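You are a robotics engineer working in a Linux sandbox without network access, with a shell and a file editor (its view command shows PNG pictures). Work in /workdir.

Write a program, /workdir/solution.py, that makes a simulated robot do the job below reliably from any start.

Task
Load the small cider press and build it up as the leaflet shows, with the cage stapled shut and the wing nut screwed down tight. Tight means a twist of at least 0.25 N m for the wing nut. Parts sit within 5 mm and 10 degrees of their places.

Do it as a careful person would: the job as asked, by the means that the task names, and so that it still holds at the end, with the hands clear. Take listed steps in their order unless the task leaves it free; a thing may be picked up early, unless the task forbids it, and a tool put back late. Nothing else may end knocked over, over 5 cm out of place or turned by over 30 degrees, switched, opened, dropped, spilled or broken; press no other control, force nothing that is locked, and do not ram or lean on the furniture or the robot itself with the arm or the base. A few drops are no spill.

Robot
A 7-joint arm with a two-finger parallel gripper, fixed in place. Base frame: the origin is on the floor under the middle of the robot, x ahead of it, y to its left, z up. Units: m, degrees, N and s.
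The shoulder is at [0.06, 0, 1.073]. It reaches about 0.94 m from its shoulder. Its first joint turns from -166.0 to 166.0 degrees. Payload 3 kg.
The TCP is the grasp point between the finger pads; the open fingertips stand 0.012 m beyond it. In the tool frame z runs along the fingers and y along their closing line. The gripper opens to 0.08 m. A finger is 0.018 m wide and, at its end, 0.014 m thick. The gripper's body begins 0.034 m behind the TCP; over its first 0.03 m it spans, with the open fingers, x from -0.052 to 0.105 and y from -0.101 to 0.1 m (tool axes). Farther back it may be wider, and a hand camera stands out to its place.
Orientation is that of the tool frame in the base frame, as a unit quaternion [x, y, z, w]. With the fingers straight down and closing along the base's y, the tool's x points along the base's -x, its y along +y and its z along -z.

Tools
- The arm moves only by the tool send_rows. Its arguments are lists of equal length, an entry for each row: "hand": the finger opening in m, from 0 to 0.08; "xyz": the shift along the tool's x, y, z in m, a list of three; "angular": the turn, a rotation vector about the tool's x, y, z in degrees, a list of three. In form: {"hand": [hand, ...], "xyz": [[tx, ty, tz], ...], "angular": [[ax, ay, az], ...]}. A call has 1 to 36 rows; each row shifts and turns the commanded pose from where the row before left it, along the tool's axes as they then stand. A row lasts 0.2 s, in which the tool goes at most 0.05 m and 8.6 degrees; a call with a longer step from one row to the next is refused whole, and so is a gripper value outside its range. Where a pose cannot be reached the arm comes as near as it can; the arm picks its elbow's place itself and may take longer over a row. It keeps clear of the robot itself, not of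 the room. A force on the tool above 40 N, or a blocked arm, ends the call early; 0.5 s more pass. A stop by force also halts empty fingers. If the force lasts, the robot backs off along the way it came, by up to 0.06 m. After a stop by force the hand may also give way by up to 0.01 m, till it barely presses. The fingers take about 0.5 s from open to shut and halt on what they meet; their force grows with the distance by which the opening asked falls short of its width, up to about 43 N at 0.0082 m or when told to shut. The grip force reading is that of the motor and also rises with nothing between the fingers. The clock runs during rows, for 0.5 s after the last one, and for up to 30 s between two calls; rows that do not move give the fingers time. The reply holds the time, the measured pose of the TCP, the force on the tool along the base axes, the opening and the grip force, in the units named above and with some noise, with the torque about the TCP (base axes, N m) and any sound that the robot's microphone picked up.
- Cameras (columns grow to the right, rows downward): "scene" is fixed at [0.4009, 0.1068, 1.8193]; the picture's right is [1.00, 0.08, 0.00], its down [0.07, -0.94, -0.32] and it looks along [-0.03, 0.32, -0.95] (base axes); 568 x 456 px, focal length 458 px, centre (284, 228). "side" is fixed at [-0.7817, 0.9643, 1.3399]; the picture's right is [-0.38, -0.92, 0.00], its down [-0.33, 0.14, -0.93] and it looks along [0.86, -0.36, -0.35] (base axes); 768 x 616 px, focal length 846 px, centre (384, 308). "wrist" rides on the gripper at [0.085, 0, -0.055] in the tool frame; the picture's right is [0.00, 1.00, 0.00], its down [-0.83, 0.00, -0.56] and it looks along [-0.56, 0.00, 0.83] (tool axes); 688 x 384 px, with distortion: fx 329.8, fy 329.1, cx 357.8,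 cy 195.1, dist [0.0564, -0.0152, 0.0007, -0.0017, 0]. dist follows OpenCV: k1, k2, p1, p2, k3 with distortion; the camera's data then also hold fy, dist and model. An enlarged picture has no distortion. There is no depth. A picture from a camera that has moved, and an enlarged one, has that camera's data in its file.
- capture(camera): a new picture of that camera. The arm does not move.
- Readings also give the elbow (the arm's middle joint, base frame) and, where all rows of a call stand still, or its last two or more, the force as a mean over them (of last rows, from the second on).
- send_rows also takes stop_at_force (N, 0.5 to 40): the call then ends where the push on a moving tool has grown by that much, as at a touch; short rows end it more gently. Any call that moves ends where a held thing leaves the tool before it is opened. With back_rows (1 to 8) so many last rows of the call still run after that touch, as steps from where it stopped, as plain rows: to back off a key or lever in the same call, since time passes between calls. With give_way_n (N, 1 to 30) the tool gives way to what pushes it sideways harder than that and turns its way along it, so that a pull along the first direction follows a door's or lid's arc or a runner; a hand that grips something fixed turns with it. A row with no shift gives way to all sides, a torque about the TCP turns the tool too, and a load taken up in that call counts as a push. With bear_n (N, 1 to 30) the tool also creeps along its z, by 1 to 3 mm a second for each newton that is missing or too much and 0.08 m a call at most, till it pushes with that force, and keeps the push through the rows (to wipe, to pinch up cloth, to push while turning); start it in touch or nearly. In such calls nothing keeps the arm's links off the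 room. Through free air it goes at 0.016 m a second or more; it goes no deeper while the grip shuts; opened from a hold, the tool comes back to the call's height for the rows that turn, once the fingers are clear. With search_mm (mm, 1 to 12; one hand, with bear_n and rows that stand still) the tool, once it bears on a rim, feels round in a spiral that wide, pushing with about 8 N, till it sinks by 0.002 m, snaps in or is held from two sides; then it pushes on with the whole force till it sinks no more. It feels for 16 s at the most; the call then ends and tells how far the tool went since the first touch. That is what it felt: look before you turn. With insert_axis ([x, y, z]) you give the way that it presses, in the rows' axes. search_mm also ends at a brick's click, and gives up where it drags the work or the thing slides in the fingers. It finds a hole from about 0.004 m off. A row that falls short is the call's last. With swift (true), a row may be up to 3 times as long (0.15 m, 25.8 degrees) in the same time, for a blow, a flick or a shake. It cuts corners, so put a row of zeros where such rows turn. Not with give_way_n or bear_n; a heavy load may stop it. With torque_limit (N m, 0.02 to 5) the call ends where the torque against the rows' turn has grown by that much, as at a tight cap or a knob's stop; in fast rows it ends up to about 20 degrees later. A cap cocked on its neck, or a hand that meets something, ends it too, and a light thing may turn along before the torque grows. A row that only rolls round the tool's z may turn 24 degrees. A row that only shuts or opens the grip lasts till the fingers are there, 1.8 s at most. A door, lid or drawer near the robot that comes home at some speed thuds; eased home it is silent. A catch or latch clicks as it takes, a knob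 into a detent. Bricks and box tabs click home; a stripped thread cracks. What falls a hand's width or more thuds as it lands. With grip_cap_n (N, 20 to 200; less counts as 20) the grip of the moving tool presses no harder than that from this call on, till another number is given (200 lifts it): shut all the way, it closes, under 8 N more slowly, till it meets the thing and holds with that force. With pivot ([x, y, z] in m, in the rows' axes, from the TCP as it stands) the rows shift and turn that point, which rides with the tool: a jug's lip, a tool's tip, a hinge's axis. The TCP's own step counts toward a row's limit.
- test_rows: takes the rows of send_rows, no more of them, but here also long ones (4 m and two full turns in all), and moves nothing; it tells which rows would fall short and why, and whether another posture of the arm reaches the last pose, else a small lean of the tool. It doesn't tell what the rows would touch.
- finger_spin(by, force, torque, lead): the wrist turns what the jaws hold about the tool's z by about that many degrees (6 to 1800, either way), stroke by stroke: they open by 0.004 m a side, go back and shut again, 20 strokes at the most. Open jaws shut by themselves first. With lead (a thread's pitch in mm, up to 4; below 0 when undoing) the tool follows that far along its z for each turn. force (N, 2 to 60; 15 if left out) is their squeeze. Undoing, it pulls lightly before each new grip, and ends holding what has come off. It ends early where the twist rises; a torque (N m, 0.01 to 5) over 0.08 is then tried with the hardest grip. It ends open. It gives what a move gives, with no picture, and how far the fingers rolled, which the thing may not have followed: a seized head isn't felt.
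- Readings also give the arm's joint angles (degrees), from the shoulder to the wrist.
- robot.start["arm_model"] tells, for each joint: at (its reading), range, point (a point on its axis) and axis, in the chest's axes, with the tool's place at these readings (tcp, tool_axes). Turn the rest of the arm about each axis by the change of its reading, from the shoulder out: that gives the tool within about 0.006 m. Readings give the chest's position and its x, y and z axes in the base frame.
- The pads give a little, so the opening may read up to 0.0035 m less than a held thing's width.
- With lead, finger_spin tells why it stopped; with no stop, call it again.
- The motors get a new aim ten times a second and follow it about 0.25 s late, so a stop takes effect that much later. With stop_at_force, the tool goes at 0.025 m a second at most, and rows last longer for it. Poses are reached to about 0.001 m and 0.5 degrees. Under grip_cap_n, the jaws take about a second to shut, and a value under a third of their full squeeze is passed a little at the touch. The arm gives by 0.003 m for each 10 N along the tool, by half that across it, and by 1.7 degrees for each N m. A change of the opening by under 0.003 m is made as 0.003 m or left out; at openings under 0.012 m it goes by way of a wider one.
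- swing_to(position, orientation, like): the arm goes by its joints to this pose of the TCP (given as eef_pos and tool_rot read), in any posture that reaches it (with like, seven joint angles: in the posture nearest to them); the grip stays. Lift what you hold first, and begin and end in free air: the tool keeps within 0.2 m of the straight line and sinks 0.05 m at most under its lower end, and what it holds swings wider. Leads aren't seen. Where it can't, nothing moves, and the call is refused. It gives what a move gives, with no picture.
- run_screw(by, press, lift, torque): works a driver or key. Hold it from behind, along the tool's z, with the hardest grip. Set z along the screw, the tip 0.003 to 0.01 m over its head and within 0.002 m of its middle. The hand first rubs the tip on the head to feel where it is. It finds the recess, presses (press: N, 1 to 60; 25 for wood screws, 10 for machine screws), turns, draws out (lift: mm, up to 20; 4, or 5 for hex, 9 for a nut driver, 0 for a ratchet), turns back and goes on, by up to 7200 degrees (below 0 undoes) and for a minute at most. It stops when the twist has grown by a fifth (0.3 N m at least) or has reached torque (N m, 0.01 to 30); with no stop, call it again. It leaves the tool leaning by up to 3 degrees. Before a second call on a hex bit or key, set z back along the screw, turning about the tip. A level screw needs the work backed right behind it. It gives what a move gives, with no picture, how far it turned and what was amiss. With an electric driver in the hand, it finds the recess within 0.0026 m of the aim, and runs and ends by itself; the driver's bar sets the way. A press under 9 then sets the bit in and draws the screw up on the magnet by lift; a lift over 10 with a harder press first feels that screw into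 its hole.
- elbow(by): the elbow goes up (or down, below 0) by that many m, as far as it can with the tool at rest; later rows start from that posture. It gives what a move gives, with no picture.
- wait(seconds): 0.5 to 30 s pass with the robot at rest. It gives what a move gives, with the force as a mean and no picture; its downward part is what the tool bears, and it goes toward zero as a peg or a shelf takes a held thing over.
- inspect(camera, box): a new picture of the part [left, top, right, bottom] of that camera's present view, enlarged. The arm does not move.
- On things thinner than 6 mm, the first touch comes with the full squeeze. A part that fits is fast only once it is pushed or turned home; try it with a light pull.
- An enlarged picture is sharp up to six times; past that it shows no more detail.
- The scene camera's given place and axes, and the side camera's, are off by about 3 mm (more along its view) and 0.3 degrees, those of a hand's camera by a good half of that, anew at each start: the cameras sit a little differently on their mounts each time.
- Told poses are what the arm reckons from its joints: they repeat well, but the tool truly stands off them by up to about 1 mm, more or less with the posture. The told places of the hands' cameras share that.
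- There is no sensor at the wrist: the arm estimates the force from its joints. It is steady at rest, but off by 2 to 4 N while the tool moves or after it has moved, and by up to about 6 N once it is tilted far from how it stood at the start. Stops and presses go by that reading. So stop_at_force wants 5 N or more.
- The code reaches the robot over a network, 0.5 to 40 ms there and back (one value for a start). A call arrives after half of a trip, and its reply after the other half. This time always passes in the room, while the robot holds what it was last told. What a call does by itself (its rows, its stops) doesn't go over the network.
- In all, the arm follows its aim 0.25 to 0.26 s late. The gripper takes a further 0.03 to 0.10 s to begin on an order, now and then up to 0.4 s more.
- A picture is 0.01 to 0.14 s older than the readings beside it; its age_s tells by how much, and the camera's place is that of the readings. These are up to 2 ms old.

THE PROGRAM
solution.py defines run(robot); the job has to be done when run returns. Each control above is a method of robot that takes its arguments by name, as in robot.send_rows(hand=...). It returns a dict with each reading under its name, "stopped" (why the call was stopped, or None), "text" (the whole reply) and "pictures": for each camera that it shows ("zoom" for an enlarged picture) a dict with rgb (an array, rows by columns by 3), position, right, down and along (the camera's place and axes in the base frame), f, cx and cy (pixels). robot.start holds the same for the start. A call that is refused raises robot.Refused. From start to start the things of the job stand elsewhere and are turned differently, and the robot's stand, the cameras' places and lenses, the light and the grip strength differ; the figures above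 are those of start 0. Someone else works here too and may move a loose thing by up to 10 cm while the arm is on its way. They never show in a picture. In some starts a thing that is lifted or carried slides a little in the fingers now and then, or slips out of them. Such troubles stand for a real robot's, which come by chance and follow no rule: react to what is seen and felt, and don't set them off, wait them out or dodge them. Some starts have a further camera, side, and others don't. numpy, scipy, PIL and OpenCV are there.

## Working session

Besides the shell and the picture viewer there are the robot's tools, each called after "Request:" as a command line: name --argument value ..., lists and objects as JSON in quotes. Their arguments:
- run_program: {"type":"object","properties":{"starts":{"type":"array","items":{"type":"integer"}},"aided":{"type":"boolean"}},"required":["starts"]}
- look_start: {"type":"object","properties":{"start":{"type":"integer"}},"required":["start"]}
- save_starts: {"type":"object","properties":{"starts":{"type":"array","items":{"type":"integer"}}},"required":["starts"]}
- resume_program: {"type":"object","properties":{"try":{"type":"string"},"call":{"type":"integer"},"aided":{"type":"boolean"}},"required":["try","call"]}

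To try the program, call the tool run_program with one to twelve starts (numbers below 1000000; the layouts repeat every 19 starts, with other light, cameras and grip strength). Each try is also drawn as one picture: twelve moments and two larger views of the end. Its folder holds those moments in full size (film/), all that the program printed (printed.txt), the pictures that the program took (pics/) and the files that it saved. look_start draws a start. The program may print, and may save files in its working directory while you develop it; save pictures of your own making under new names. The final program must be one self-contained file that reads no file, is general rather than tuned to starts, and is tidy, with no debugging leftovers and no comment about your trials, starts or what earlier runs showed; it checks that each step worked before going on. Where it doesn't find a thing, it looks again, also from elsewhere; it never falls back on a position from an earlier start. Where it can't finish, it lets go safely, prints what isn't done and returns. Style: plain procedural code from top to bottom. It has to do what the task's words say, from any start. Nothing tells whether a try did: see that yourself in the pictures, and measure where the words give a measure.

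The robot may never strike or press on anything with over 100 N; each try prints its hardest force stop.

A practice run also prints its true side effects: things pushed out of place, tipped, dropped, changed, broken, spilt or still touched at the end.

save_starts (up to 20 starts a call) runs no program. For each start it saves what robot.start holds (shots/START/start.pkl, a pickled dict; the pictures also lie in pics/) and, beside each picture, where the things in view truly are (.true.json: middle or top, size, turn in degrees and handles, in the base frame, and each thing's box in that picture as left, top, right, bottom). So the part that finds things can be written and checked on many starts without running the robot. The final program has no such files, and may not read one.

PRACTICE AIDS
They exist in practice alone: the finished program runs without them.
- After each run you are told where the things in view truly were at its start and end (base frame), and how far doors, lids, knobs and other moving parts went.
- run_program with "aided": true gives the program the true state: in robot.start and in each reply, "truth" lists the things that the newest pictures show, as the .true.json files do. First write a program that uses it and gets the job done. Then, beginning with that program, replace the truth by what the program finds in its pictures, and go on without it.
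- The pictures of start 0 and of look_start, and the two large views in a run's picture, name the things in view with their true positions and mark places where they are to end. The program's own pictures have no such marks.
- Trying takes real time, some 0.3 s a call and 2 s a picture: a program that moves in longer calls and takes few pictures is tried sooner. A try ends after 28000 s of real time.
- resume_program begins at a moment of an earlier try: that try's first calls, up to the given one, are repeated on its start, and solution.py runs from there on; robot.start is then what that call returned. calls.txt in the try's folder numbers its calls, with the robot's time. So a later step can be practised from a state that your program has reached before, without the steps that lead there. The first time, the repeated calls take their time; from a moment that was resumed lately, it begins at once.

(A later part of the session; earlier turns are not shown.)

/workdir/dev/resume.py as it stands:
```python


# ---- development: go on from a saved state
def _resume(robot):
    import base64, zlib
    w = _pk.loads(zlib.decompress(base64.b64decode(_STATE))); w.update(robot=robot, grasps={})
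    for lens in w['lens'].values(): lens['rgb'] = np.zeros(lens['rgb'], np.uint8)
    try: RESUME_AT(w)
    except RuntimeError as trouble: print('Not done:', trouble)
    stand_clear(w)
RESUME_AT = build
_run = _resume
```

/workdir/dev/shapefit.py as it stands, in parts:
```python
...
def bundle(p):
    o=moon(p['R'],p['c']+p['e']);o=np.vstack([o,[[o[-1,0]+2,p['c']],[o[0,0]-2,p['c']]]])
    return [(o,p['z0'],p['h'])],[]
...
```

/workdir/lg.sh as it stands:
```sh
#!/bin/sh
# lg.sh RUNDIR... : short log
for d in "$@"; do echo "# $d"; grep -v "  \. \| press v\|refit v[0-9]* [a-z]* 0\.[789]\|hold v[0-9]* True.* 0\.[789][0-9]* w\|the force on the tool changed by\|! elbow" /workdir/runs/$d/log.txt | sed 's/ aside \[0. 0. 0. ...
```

```bash
cd /workdir
for s in 5 6; do W=125 ./lg.sh 023_start$s | grep -v "nut gap" | sed 's/\[[-0-9., ]*\] at/at/' | tr -s ' ' ; done
```

```text
# 023_start5
16 survey ['pr', 'le', 'pl', 'bu', 'bu', 'bo', 'bo', 'ca', 'ca', 'bl', 'bl', 'nu', 'ho', 'st', 'st'] mount [1. 0.5 0.8] [-0.
16 == pick bundle at [19. 30. 56.] lean 17 cost 1.6
33 bundle down -0.4
37 bundle True [ 0.3 0.7 -0. ] 0.3
37 == pick bundle at [-19. 30. 56.] lean 17 cost 1.8
42 refit v11 bundle 0 [-0. 0. 0.] [-0. 0. -0.]
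44 == pick bundle at [19. 30. 56.] lean 24 cost 1.8
60 bundle down 0.3
61 ! send_rows {} ['stopped in row 1: the force on the tool passed its limit at 40 N (the readings are from after the stop)
64 bundle True [ 0. 1.2 -0. ] -0.1
64 == pick cage at [ 0. 61. 86.] lean 52 cost 0.8
79 cage down 1.7
84 cage down 1.7
91 cage down 2.0
97 cage down 4.4
104 cage down 4.0
110 cage down 5.0
111 == bench [0.03 0.53]
117 cage down 1.9
121 == pick cage at [ 0. 61. 86.] lean 52 cost 0.7
136 cage down -0.1
140 cage True [ 0.3 0.6 -0. ] 0.3
140 == pick cage at [ 0. 61. 86.] lean 0 cost 0.0
152 == bench [0.44 0.57]
154 == look round ['cage']
158 found v36 [('cage', [0.453, 0.588, 0.786], -19, None)]
158 == pick cage at [ 0. 61. 86.] lean 45 cost 3.6
173 cage down 2.1
178 cage down 1.7
183 cage down 1.7
187 cage True [0.2 1.7 0. ] 0.3
187 == pick staple at [ 0. 0. 16.] lean 0 cost 0.0
203 staple down 1.5
207 staple True [ 0.4 -0. 0. ] -0.4
207 == pick staple at [ 0. 0. 16.] lean 9 cost 0.5
222 staple down 1.1
226 staple True [ 0.7 -1.3 0. ] -2.5
226 == pick board at [19. 25. 32.] lean 17 cost 1.6
243 board down -0.5
247 board True [-0.3 1.2 -0. ] -0.2
247 == pick board at [ 0. 25. 32.] lean 0 cost 0.0
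258 == bench [0.09 0.57]
264 board down -0.1
268 == pick board at [19. 25. 32.] lean 17 cost 2.0
285 board down 0.0
289 board True [ 0.7 0.5 -0. ] -0.0
289 == pick block at [ 0. 30. 20.] lean 9 cost 1.2
305 block down -0.2
309 block True [ 0.6 0.5 -0. ] -0.7
309 == pick block at [ 0. 38. 20.] lean 9 cost 1.0
326 block down -0.1
330 block True [0.9 0.6 0. ] -0.7
330 == pick plate at [ 0. 0. 22.] lean 38 cost 1.2
337 == pick plate at [ 0. 0. 22.] lean 31 cost 1.3
341 == pick plate at [ 0. 0. 22.] lean 38 cost 1.2
358 plate down -0.4
362 plate True [ 0.3 -0. 0. ] -0.1
362 == pick nut at [ 0. 0. 16.] lean 0 cost 0.1
379 nut down -0.0
379 == screw
460 ! send_rows {'torque_limit': 0.45} ['stopped in row 12: the torque grew by the amount asked']
464 tighten True -0.01
468 The press is built up and the wing nut is tight.
470 end 713.4
# 023_start6
17 survey ['pr', 'le', 'pl', 'bu', 'bu', 'ho', 'bo', 'bo', 'ca', 'ca', 'bl', 'bl', 'nu', 'st', 'st'] mount [ 2.2 -0.1 1.4] [
17 == pick bundle at [19. 30. 56.] lean 17 cost 1.6
34 bundle down 0.4
38 bundle True [-0.7 0.1 -0. ] 0.3
38 == pick bundle at [19. 30. 56.] lean 17 cost 1.9
54 bundle down 0.6
58 bundle True [-0.4 2.2 -0. ] 0.3
58 == pick cage at [ 0. 61. 86.] lean 52 cost 0.7
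74 cage down -0.3
78 cage True [0.2 0.8 0. ] -0.0
78 == pick cage at [ 0. 61. 86.] lean 45 cost 2.9
95 cage down 1.1
102 cage down 1.1
106 cage True [ 0.2 0.9 -0. ] 0.2
106 == pick staple at [ 0. 0. 16.] lean 0 cost 0.0
122 staple down 20.0
129 staple down 1.5
133 staple True [-0.8 -0.7 0. ] -1.7
133 == pick staple at [ 0. 0. 16.] lean 9 cost 0.6
149 staple down 1.0
153 staple True [0.4 0.3 0. ] -1.6
153 == pick board at [19. 25. 32.] lean 17 cost 1.8
167 board down 0.2
171 board True [ 0.9 1.3 -0. ] 0.1
171 == pick board at [19. 25. 32.] lean 17 cost 2.0
181 ! send_rows {} ['stopped in row 7: the held thing left the tool']
182 == look round ['board']
186 found v44 [('board', [0.214, 0.638, 0.758], 117, None)]
186 == pick board at [19. 25. 32.] lean 17 cost 2.0
200 board down -0.1
204 board True [ 0. 0.5 -0. ] -0.1
204 == pick block at [ 0. -38. 20.] lean 0 cost 0.9
220 block down -0.3
224 block True [-0.6 -0.7 0. ] -1.1
224 == pick block at [ 0. 21. 20.] lean 38 skew (-48, 0) cost 6.6
228 ! send_rows {'stop_at_force': 12} ['the wrist leant on something, up to 24 N']
229 refit v56 block 0.64 [-0.1 -1. -0. ] [-0. 0. 0.1]
230 ! send_rows {'stop_at_force': 12} ['the wrist leant on something, up to 45 N', 'hardest press of base, trunk or arm so 
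231 ! send_rows {'stop_at_force': 15} ['hardest press of base, trunk or arm so far: 40 N']
232 ! send_rows {} ['hardest press of base, trunk or arm so far: 40 N']
232 == pick block at [ 0. 30. 20.] lean 38 skew (-48, 0) cost 6.7
233 ! send_rows {} ['hardest press of base, trunk or arm so far: 40 N']
234 ! send_rows {} ['hardest press of base, trunk or arm so far: 40 N']
236 ! send_rows {'stop_at_force': 12} ['hardest press of base, trunk or arm so far: 40 N']
237 refit v58 block 0.64 [-0.2 -1.3 -0. ] [-0. 0. 0.2]
238 ! send_rows {'stop_at_force': 12} ['the wrist leant on something, up to 17 N', 'hardest press of base, trunk or arm so 
239 ! send_rows {'stop_at_force': 8} ['the wrist leant on something, up to 20 N', 'hardest press of base, trunk or arm so f
240 ! send_rows {'stop_at_force': 8} ['the wrist leant on something, up to 19 N', 'hardest press of base, trunk or arm so f
241 ! send_rows {'grip_cap_n': 200} ['the wrist leant on something, up to 20 N', 'hardest press of base, trunk or arm so fa
242 ! send_rows {} ['the wrist leant on something, up to 19 N', 'hardest press of base, trunk or arm so far: 40 N']
243 hold v59 True [-12.8 0.2 -1. ] [ -0.2 -27.3 0.1] 0.64 w 0.0181
243 == bench [0.17 0.56]
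244 ! send_rows {} ['hardest press of base, trunk or arm so far: 40 N']
245 ! send_rows {} ['hardest press of base, trunk or arm so far: 40 N']
246 hold v60 True [-0.5 0.1 -0.6] [-0. -0.4 -0.1] 0.66 w 0.0181
247 block down 22.9
248 ! send_rows {'stop_at_force': 15} ['hardest press of base, trunk or arm so far: 40 N']
249 ! send_rows {} ['hardest press of base, trunk or arm so far: 40 N']
250 hold v61 True [ 0. -0. -0.1] [ 0.1 0.1 -0.1] 0.66 w 0.0181
251 block down 25.8
252 ! send_rows {'stop_at_force': 15} ['hardest press of base, trunk or arm so far: 40 N']
253 ! send_rows {} ['hardest press of base, trunk or arm so far: 40 N']
254 hold v62 True [ 0. -0. -0.] [ 0. 0.1 -0.1] 0.67 w 0.0181
255 block down 25.0
256 ! send_rows {'stop_at_force': 15} ['hardest press of base, trunk or arm so far: 40 N']
257 ! send_rows {} ['hardest press of base, trunk or arm so far: 40 N']
258 hold v63 True [ 0. -0. -0.1] [-0.1 0.4 -0.1] 0.63 w 0.0181
259 block down 25.3
260 ! send_rows {'stop_at_force': 15} ['hardest press of base, trunk or arm so far: 40 N']
261 ! send_rows {} ['hardest press of base, trunk or arm so far: 40 N']
262 hold v64 True [ 0. -0. -0.1] [-0. 0.1 -0.1] 0.66 w 0.0181
263 block down 25.0
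264 ! send_rows {'stop_at_force': 15} ['hardest press of base, trunk or arm so far: 40 N']
265 ! send_rows {} ['hardest press of base, trunk or arm so far: 40 N']
266 hold v65 True [ 0. 0. -0.1] [-0.1 0.2 -0. ] 0.63 w 0.0181
267 block down 25.4
268 ! send_rows {'stop_at_force': 15} ['hardest press of base, trunk or arm so far: 40 N']
268 == bench [0.36 0.81]
268 travel failed [ 55.9 37.1 16.5 121.3 114.1 44.2 18. ] [ -45. -286.9 -99.8] [ 0.1 -0.6 -0.5]
268 Not done: a block cannot be set down. Still to be fitted: block, plate, nut.
270 ! send_rows {} ['hardest press of base, trunk or arm so far: 40 N']
271 ! send_rows {'stop_at_force': 15} ['hardest press of base, trunk or arm so far: 40 N']
272 ! send_rows {} ['hardest press of base, trunk or arm so far: 40 N']
272 end 481.9
```

```bash
cd /workdir && for s in 7 8 9 11; do W=125 ./lg.sh 023_start$s | grep -v "nut gap\|True \[[-0. ]*[0-9]\.*[0-9]* *[-0-9.]* *-*0. \]" | sed 's/\[[-0-9., ]*\] at/at/' | tr -s ' ' | tr '\n' '|' | sed 's/|\([0-9]* [a-z]* down\)/ \1/g' | tr '|' '\n'; done; sed -n '/^\[22[5-9] /p;/^\[230 /p' runs/023_start6/log.txt | cut -c1-200; sed -n '/^\[6[01] /p' runs/023_start5/log.txt | cut -c1-200
```

```text
# 023_start7
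17 survey ['pr', 'le', 'pl', 'bu', 'bu', 'ho', 'bo', 'bo', 'ca', 'ca', 'bl', 'bl', 'nu', 'st', 'st'] mount [-0.2 -1.5 -0.7] [
17 == pick bundle at [-19. 30. 56.] lean 17 cost 1.6 33 bundle down 0.3
37 == pick bundle at [-19. 30. 56.] lean 17 cost 2.4 53 bundle down 0.1
57 == pick cage at [ 0. 61. 86.] lean 52 cost 1.3 73 cage down 0.0
77 == pick cage at [20. 58. 86.] lean 45 cost 3.6 93 cage down -0.1
97 == pick staple at [ 0. 0. 16.] lean 0 cost 0.2 115 staple down 1.5
119 == pick staple at [ 0. 0. 16.] lean 0 cost 0.3 134 staple down 1.6
138 == pick board at [19. 25. 32.] lean 17 cost 1.7 153 board down -0.2
157 == pick board at [19. 25. 32.] lean 17 cost 2.4 175 board down -0.4
179 == pick block at [ 0. 38. 20.] lean 0 cost 0.9 195 block down -0.2
199 == pick block at [ 0. -38. 20.] lean 17 cost 1.4
202 refit v50 block 0.64 [ 0.7 1.2 -0. ] [-0. 0. 3.4] 215 block down -0.2
219 == pick plate at [ 0. 0. 22.] lean 0 cost 0.0 235 plate down 0.4
239 Not done: no nut can be reached. Still to be fitted: nut.
241 end 406.7
# 023_start8
17 survey ['pr', 'le', 'pl', 'bu', 'bu', 'ho', 'bo', 'bo', 'ca', 'ca', 'bl', 'bl', 'nu', 'st', 'st'] mount [0.3 0.3 0.6] [-0.
17 == pick bundle at [-19. 30. 56.] lean 17 cost 1.7 33 bundle down 0.2
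37 == pick bundle at [-19. 30. 56.] lean 17 cost 1.7 52 bundle down 0.3
56 == pick cage at [ 0. 61. 86.] lean 52 cost 0.8 71 cage down 0.2
75 == pick cage at [-20. 58. 86.] lean 45 cost 2.6 90 cage down 5.1 95 cage down 5.6 102 cage down 2.6 107 cage down 5.1 113 cage down 4.5 120 cage down 3.9
121 == bench [ 0.66 -0.32] 127 cage down 2.4
131 == pick cage at [ 0. 61. 86.] lean 45 cost 1.4 147 cage down 4.0 153 cage down 4.1 158 cage down 0.5
162 == pick staple at [ 0. 0. 16.] lean 0 cost 0.1 177 staple down 1.4
181 == pick staple at [ 0. 0. 16.] lean 0 skew (0, -4) cost 2.6 197 staple down 1.7
201 == pick board at [19. 25. 32.] lean -31 cost 4.4 216 board down 0.5
220 == pick board at [-19. 25. 32.] lean 0 skew (0, 4) cost 2.6
229 == bench [0.64 0.18] 233 board down 0.1
237 == pick board at [19. 25. 32.] lean 17 cost 1.9 254 board down -0.2
258 == pick block at [ 0. 38. 20.] lean -9 cost 3.9 272 block down -0.9
276 == pick block at [ 0. 0. 20.] lean 45 skew (35, 0) cost 4.1
287 == bench [0.62 0.24] 292 block down -3.3
296 == pick block at [ 0. -38. 20.] lean 0 cost 0.9 311 block down -0.1
315 == pick plate at [ 0. 0. 22.] lean 0 cost 0.2
322 == pick plate at [ 0. 0. 22.] lean 0 cost 0.3
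327 refit v81 plate 0 [0. 0. 0.] [ 0. -0. -0.]
329 == pick plate at [ 0. 0. 22.] lean 0 cost 0.2
336 == pick plate at [ 0. 0. 22.] lean 0 cost 0.2 351 plate down -0.4
355 == pick nut at [ 0. 0. 16.] lean 0 cost 0.2
367 ! send_rows {} ['heard: thud', 'stopped in row 16: the held thing left the tool']
367 travel failed [ 7.2 18.1 -16.8 110.7 6.5 51.9 38.2] [-17.7 -95.8 -5.1] [ 0.4 -0.3 21.3]
368 == look round ['nut']
371 found v92 [('nut', [0.707, -0.101, 0.755], 91, None)]
371 Not done: no nut can be reached. Still to be fitted: nut.
373 end 594.1
# 023_start9
17 survey ['pr', 'le', 'pl', 'bu', 'bu', 'ho', 'bo', 'bo', 'ca', 'ca', 'bl', 'bl', 'nu', 'st', 'st'] mount [ 1.6 0.4 -0.6] [
17 == pick bundle at [19. 30. 56.] lean 17 cost 1.7 33 bundle down 0.6
37 Not done: no bundle can be reached. Still to be fitted: bundle, cage, staple, board, block, plate, nut.
39 end 66.5
# 023_start11
13 survey ['pr', 'le', 'pl', 'bu', 'bu', 'ho', 'bo', 'bo', 'ca', 'ca', 'bl', 'bl', 'nu', 'st', 'st'] mount [-1.1 0.8 -0.6] [
13 == pick bundle at [-19. 30. 56.] lean 17 cost 1.6 28 bundle down 0.0
32 == pick bundle at [19. 30. 56.] lean 17 cost 1.9
36 refit v10 bundle 0 [0. 0. 0.] [-0. -0. -0.]
37 == pick bundle at [19. 30. 56.] lean 17 cost 2.5 53 bundle down -0.3
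57 == pick cage at [ 0. 61. 86.] lean 52 cost 0.7
64 ! send_rows {'stop_at_force': 8} ['the wrist leant on something, up to 10 N']
65 ! send_rows {'stop_at_force': 8} ['the wrist leant on something, up to 10 N']
66 ! send_rows {'grip_cap_n': 200} ['the wrist leant on something, up to 28 N', 'stopped in row 1: the arm was blocked (han
67 ! send_rows {} ['the wrist leant on something, up to 8 N'] 73 cage down -0.4
77 == pick cage at [ 0. 61. 86.] lean 0 cost 0.1
89 == bench [0.62 0.26] 94 cage down -0.3
98 == pick cage at [ 0. 61. 86.] lean 45 cost 1.9 114 cage down 0.9
118 == pick staple at [ 0. 0. 16.] lean 0 cost 0.0 134 staple down 1.4
138 == pick staple at [ 0. 0. 22.] lean 52 cost 5.1 155 staple down 1.1
159 == pick board at [-19. 25. 32.] lean 17 cost 3.1 175 board down 0.0
179 == pick board at [-32. 25. 32.] lean 9 cost 1.4
190 == bench [0.56 0.34] 196 board down -0.0
200 == pick board at [19. 25. 32.] lean 17 cost 2.8 215 board down -0.8
219 == pick block at [ 0. 38. 20.] lean 0 cost 0.9 234 block down 0.2
238 == pick block at [ 0. -38. 20.] lean 9 cost 1.7 256 block down 0.3
260 == pick plate at [ 0. 0. 22.] lean 0 cost 0.0 277 plate down -0.1
281 == pick nut at [ 0. 0. 16.] lean 0 cost 0.8 297 nut down -0.2
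297 == screw
379 ! send_rows {'torque_limit': 0.45} ['stopped in row 25: the torque grew by the amount asked']
385 tighten True 0.0
389 The press is built up and the wing nut is tight.
391 end 628.3
[225 481s]   . 28 rows err [-0.3  0.3 -0.6] 0.4 z 88.9 F [-0.7 -1.8 -0.2] M [0.11 0.04 0.11] w 0.0215 q [  49   77   38   54  -60   24 -158]
[226 481s]   . 1 rows err [-0.5  0.3 -0.7] 0.4 z 88.8 F [-0.73 -2.5  -0.02] M [0.19 0.13 0.09] w 0.0633 q [  49   77   38   54  -60   24 -158]
[227 482s] refit v55 block 0.85 [0.5 0.  0. ] [-0.   0.  -0.5]
[228 486s]   ! send_rows {'stop_at_force': 12} ['the wrist leant on something, up to 24 N']
[228 486s]   . 10 rows err [-1.2  1.1  2.4] 0.1 z 49.9 F [-1.3  0.   1.3] M [-0.07 -0.03  0.16] w 0.0633 q [  52   83   38   48  -59   22 -160]
[229 487s] refit v56 block 0.64 [-0.1 -1.  -0. ] [-0.   0.   0.1]
[230 491s]   ! send_rows {'stop_at_force': 12} ['the wrist leant on something, up to 45 N', 'hardest press of base, trunk or arm so far: 40 N', 'stopped in row 6: the arm was blocked (hand on somethin
[230 491s]   . 6 rows err [ 1.   5.6 18.8] 0.9 z 38.3 F [-1.6 -0.3 -1.3] M [ 0.08 -0.02 -0.03] w 0.0633 q [  53   87   38   43  -58   22 -162]
[60 143s]   ! send_rows {'stop_at_force': 8} ['stopped in row 5: the force on the tool changed by as much as was asked']
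[60 143s]   . 5 rows err [-0.5  0.2  3.3] 0.3 z 99.8 F [ 0.8 -0.4 -1.5] M [0.06 0.06 0.17] w 0.0456 q [ 45  18  28 136 -64  35 -54]
[60 143s] PRINT bundle down 0.3
[61 144s]   ! send_rows {} ['stopped in row 1: the force on the tool passed its limit at 40 N (the readings are from after the stop)']
[61 144s]   . 1 rows err [-0.1  0.   0.1] 0.2 z 99.9 F [ 0.24 -2.47  2.5 ] M [-0.07 -0.14  0.01] w 0.0496 q [ 45  18  28 136 -64  35 -54]
```

```bash
cd /workdir && ls && wc -l src/*.py dev/*.py && cat mk.sh rs.py lg.sh
```

```text
__pycache__
a.png
b.png
c.png
dev
dump.py
dump2.py
dump3.py
ex_lib.py
lg.sh
m0.png
m1.png
mk.sh
mont.py
pics
rs.py
runs
sh.py
shots
solution.py
src
src_old1
start0
tri.py
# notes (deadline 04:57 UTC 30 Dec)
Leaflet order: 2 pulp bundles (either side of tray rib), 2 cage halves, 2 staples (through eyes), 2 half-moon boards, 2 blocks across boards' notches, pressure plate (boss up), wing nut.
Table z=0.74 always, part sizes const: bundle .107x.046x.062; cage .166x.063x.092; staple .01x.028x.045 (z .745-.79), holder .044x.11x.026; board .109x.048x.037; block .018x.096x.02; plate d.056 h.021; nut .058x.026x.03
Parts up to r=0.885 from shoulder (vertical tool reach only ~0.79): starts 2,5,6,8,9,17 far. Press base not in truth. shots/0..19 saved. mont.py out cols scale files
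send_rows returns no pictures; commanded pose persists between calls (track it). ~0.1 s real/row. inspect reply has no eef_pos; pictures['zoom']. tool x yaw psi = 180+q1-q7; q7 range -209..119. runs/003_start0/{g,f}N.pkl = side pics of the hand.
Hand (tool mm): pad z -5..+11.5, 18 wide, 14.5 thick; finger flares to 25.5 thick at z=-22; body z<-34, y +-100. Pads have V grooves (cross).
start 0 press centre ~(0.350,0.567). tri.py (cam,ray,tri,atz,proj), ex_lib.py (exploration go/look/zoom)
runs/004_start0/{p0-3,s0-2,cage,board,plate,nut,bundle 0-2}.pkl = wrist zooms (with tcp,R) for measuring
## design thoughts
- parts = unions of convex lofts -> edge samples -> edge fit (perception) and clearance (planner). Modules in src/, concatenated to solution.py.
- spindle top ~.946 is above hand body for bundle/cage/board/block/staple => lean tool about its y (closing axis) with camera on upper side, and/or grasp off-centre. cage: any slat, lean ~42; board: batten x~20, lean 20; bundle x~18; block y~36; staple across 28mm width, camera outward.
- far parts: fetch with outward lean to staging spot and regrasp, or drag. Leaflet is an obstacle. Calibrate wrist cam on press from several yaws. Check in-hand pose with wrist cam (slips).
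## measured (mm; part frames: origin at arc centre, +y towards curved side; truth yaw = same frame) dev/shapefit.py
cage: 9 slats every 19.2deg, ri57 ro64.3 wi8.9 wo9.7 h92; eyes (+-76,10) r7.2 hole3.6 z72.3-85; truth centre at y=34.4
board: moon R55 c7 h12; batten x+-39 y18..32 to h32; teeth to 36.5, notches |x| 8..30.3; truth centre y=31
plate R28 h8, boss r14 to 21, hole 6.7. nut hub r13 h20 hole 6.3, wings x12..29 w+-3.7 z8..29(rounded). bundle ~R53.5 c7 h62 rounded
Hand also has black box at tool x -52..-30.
press (frame: rib along x, spout at -y; start0 = (353.2,566.1) yaw -45.1): R86 Ri82.3 rim top 52, floor ~40, bottom 36; spindle r6 top ~201 (tip r4, chamfer 4); rib w6.4 r8..52.5, thin rib w2.3 to 72; lugs at 45deg r67.5-76.6 +-6 (sloped tops); spout +-9 to y=-106
stack (above table): bundle top 102, cage top 132, eyes 112-125, staple head 125-149, board plate 114, notch floor 134, block top 154, plate top 175, nut 175-205
bundle design R54 c8. staple: head 10x28x24, legs r2.4 at y+-10, 21 long pointed; grip width reads 0.028
leaflet: bottom edge 418 long, top 135 back, 270 high; yaw differs from press by some degrees
hand tool mm: body x+-18 z-34..-102 (hull maybe +-31 at -93); box x-52..-30 y+-16 z-81..-45; camera cube centre(92,0,-66) lowest(95,-49); link7 r44 z<-110, knob towards (+x,-y)
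plan: cage approaches sideways low (bottom 14 above floor), overshoot 2mm inward to push bundle in. Board play +-1.5, block +-2. carry low, straight over the table.
src/a_head,b_shapes written; dev/load.py execs src/* and gives truth(s), start(s), from_truth
    19 src/a_head.py
   233 src/b_shapes.py
   317 src/c_arm.py
   207 src/d_vision.py
   169 src/e_find.py
   266 src/f_plan.py
   194 src/g_look.py
   225 src/h_handle.py
    86 src/i_run.py
    14 dev/colour.py
     3 dev/ed.py
    47 dev/load.py
    38 dev/m2.py
    12 dev/resume.py
   128 dev/shapefit.py
     8 dev/t1.py
    11 dev/t10.py
    29 dev/t11.py
    12 dev/t12.py
    11 dev/t13.py
    14 dev/t14.py
    26 dev/t2.py
    18 dev/t3.py
    10 dev/t4.py
    26 dev/t5.py
    54 dev/t6.py
    26 dev/t7.py
    14 dev/t8.py
    32 dev/t9.py
    25 dev/t_collect.py
    62 dev/trace.py
     5 dev/x_screw.py
  2341 total
#!/bin/sh
# mk.sh [extra dev files]: solution.py = src + trace + extras ; mk.sh final: src only
cd /workdir
if [ "$1" = final ]; then cat src/*.py > solution.py; else cat src/*.py dev/trace.py "$@" > solution.py; fi
python3 -m py_compile solution.py && wc -l solution.py
#!/usr/bin/env python3
# rs.py RUN CALL [extra files]: build solution.py that goes on from runs/RUN*/wCALL.pkl
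import sys,glob,pickle,base64,zlib,os
w=pickle.load(open(sorted(glob.glob(f'/workdir/runs/{sys.argv[1]}*/w{int(sys.argv[2]):03d}.pkl'),key=len)[0],'rb'))
w['lens']={k:dict(v,rgb=getattr(v['rgb'],'shape',v['rgb'])) for k,v in w['lens'].items()}
open('/tmp/state.py','w').write('_STATE = %r\n_S["n"] = %d\n'%(base64.b64encode(zlib.compress(pickle.dumps(w))),int(sys.argv[2])))
os.system('/workdir/mk.sh /tmp/state.py dev/resume.py '+' '.join(sys.argv[3:]))
#!/bin/sh
# lg.sh RUNDIR... : short log
for d in "$@"; do echo "# $d"; grep -v "  \. \| press v\|refit v[0-9]* [a-z]* 0\.[789]\|hold v[0-9]* True.* 0\.[789][0-9]* w\|the force on the tool changed by\|! elbow" /workdir/runs/$d/log.txt | sed 's/ aside \[0. 0. 0.\]//; s/ skew (0, 0)//; s/PRINT //; s/^\[\([0-9]*\) [0-9]*s\]/\1/; s/ t [0-9.]*$//' | cut -c1-${W:-150}; done
```

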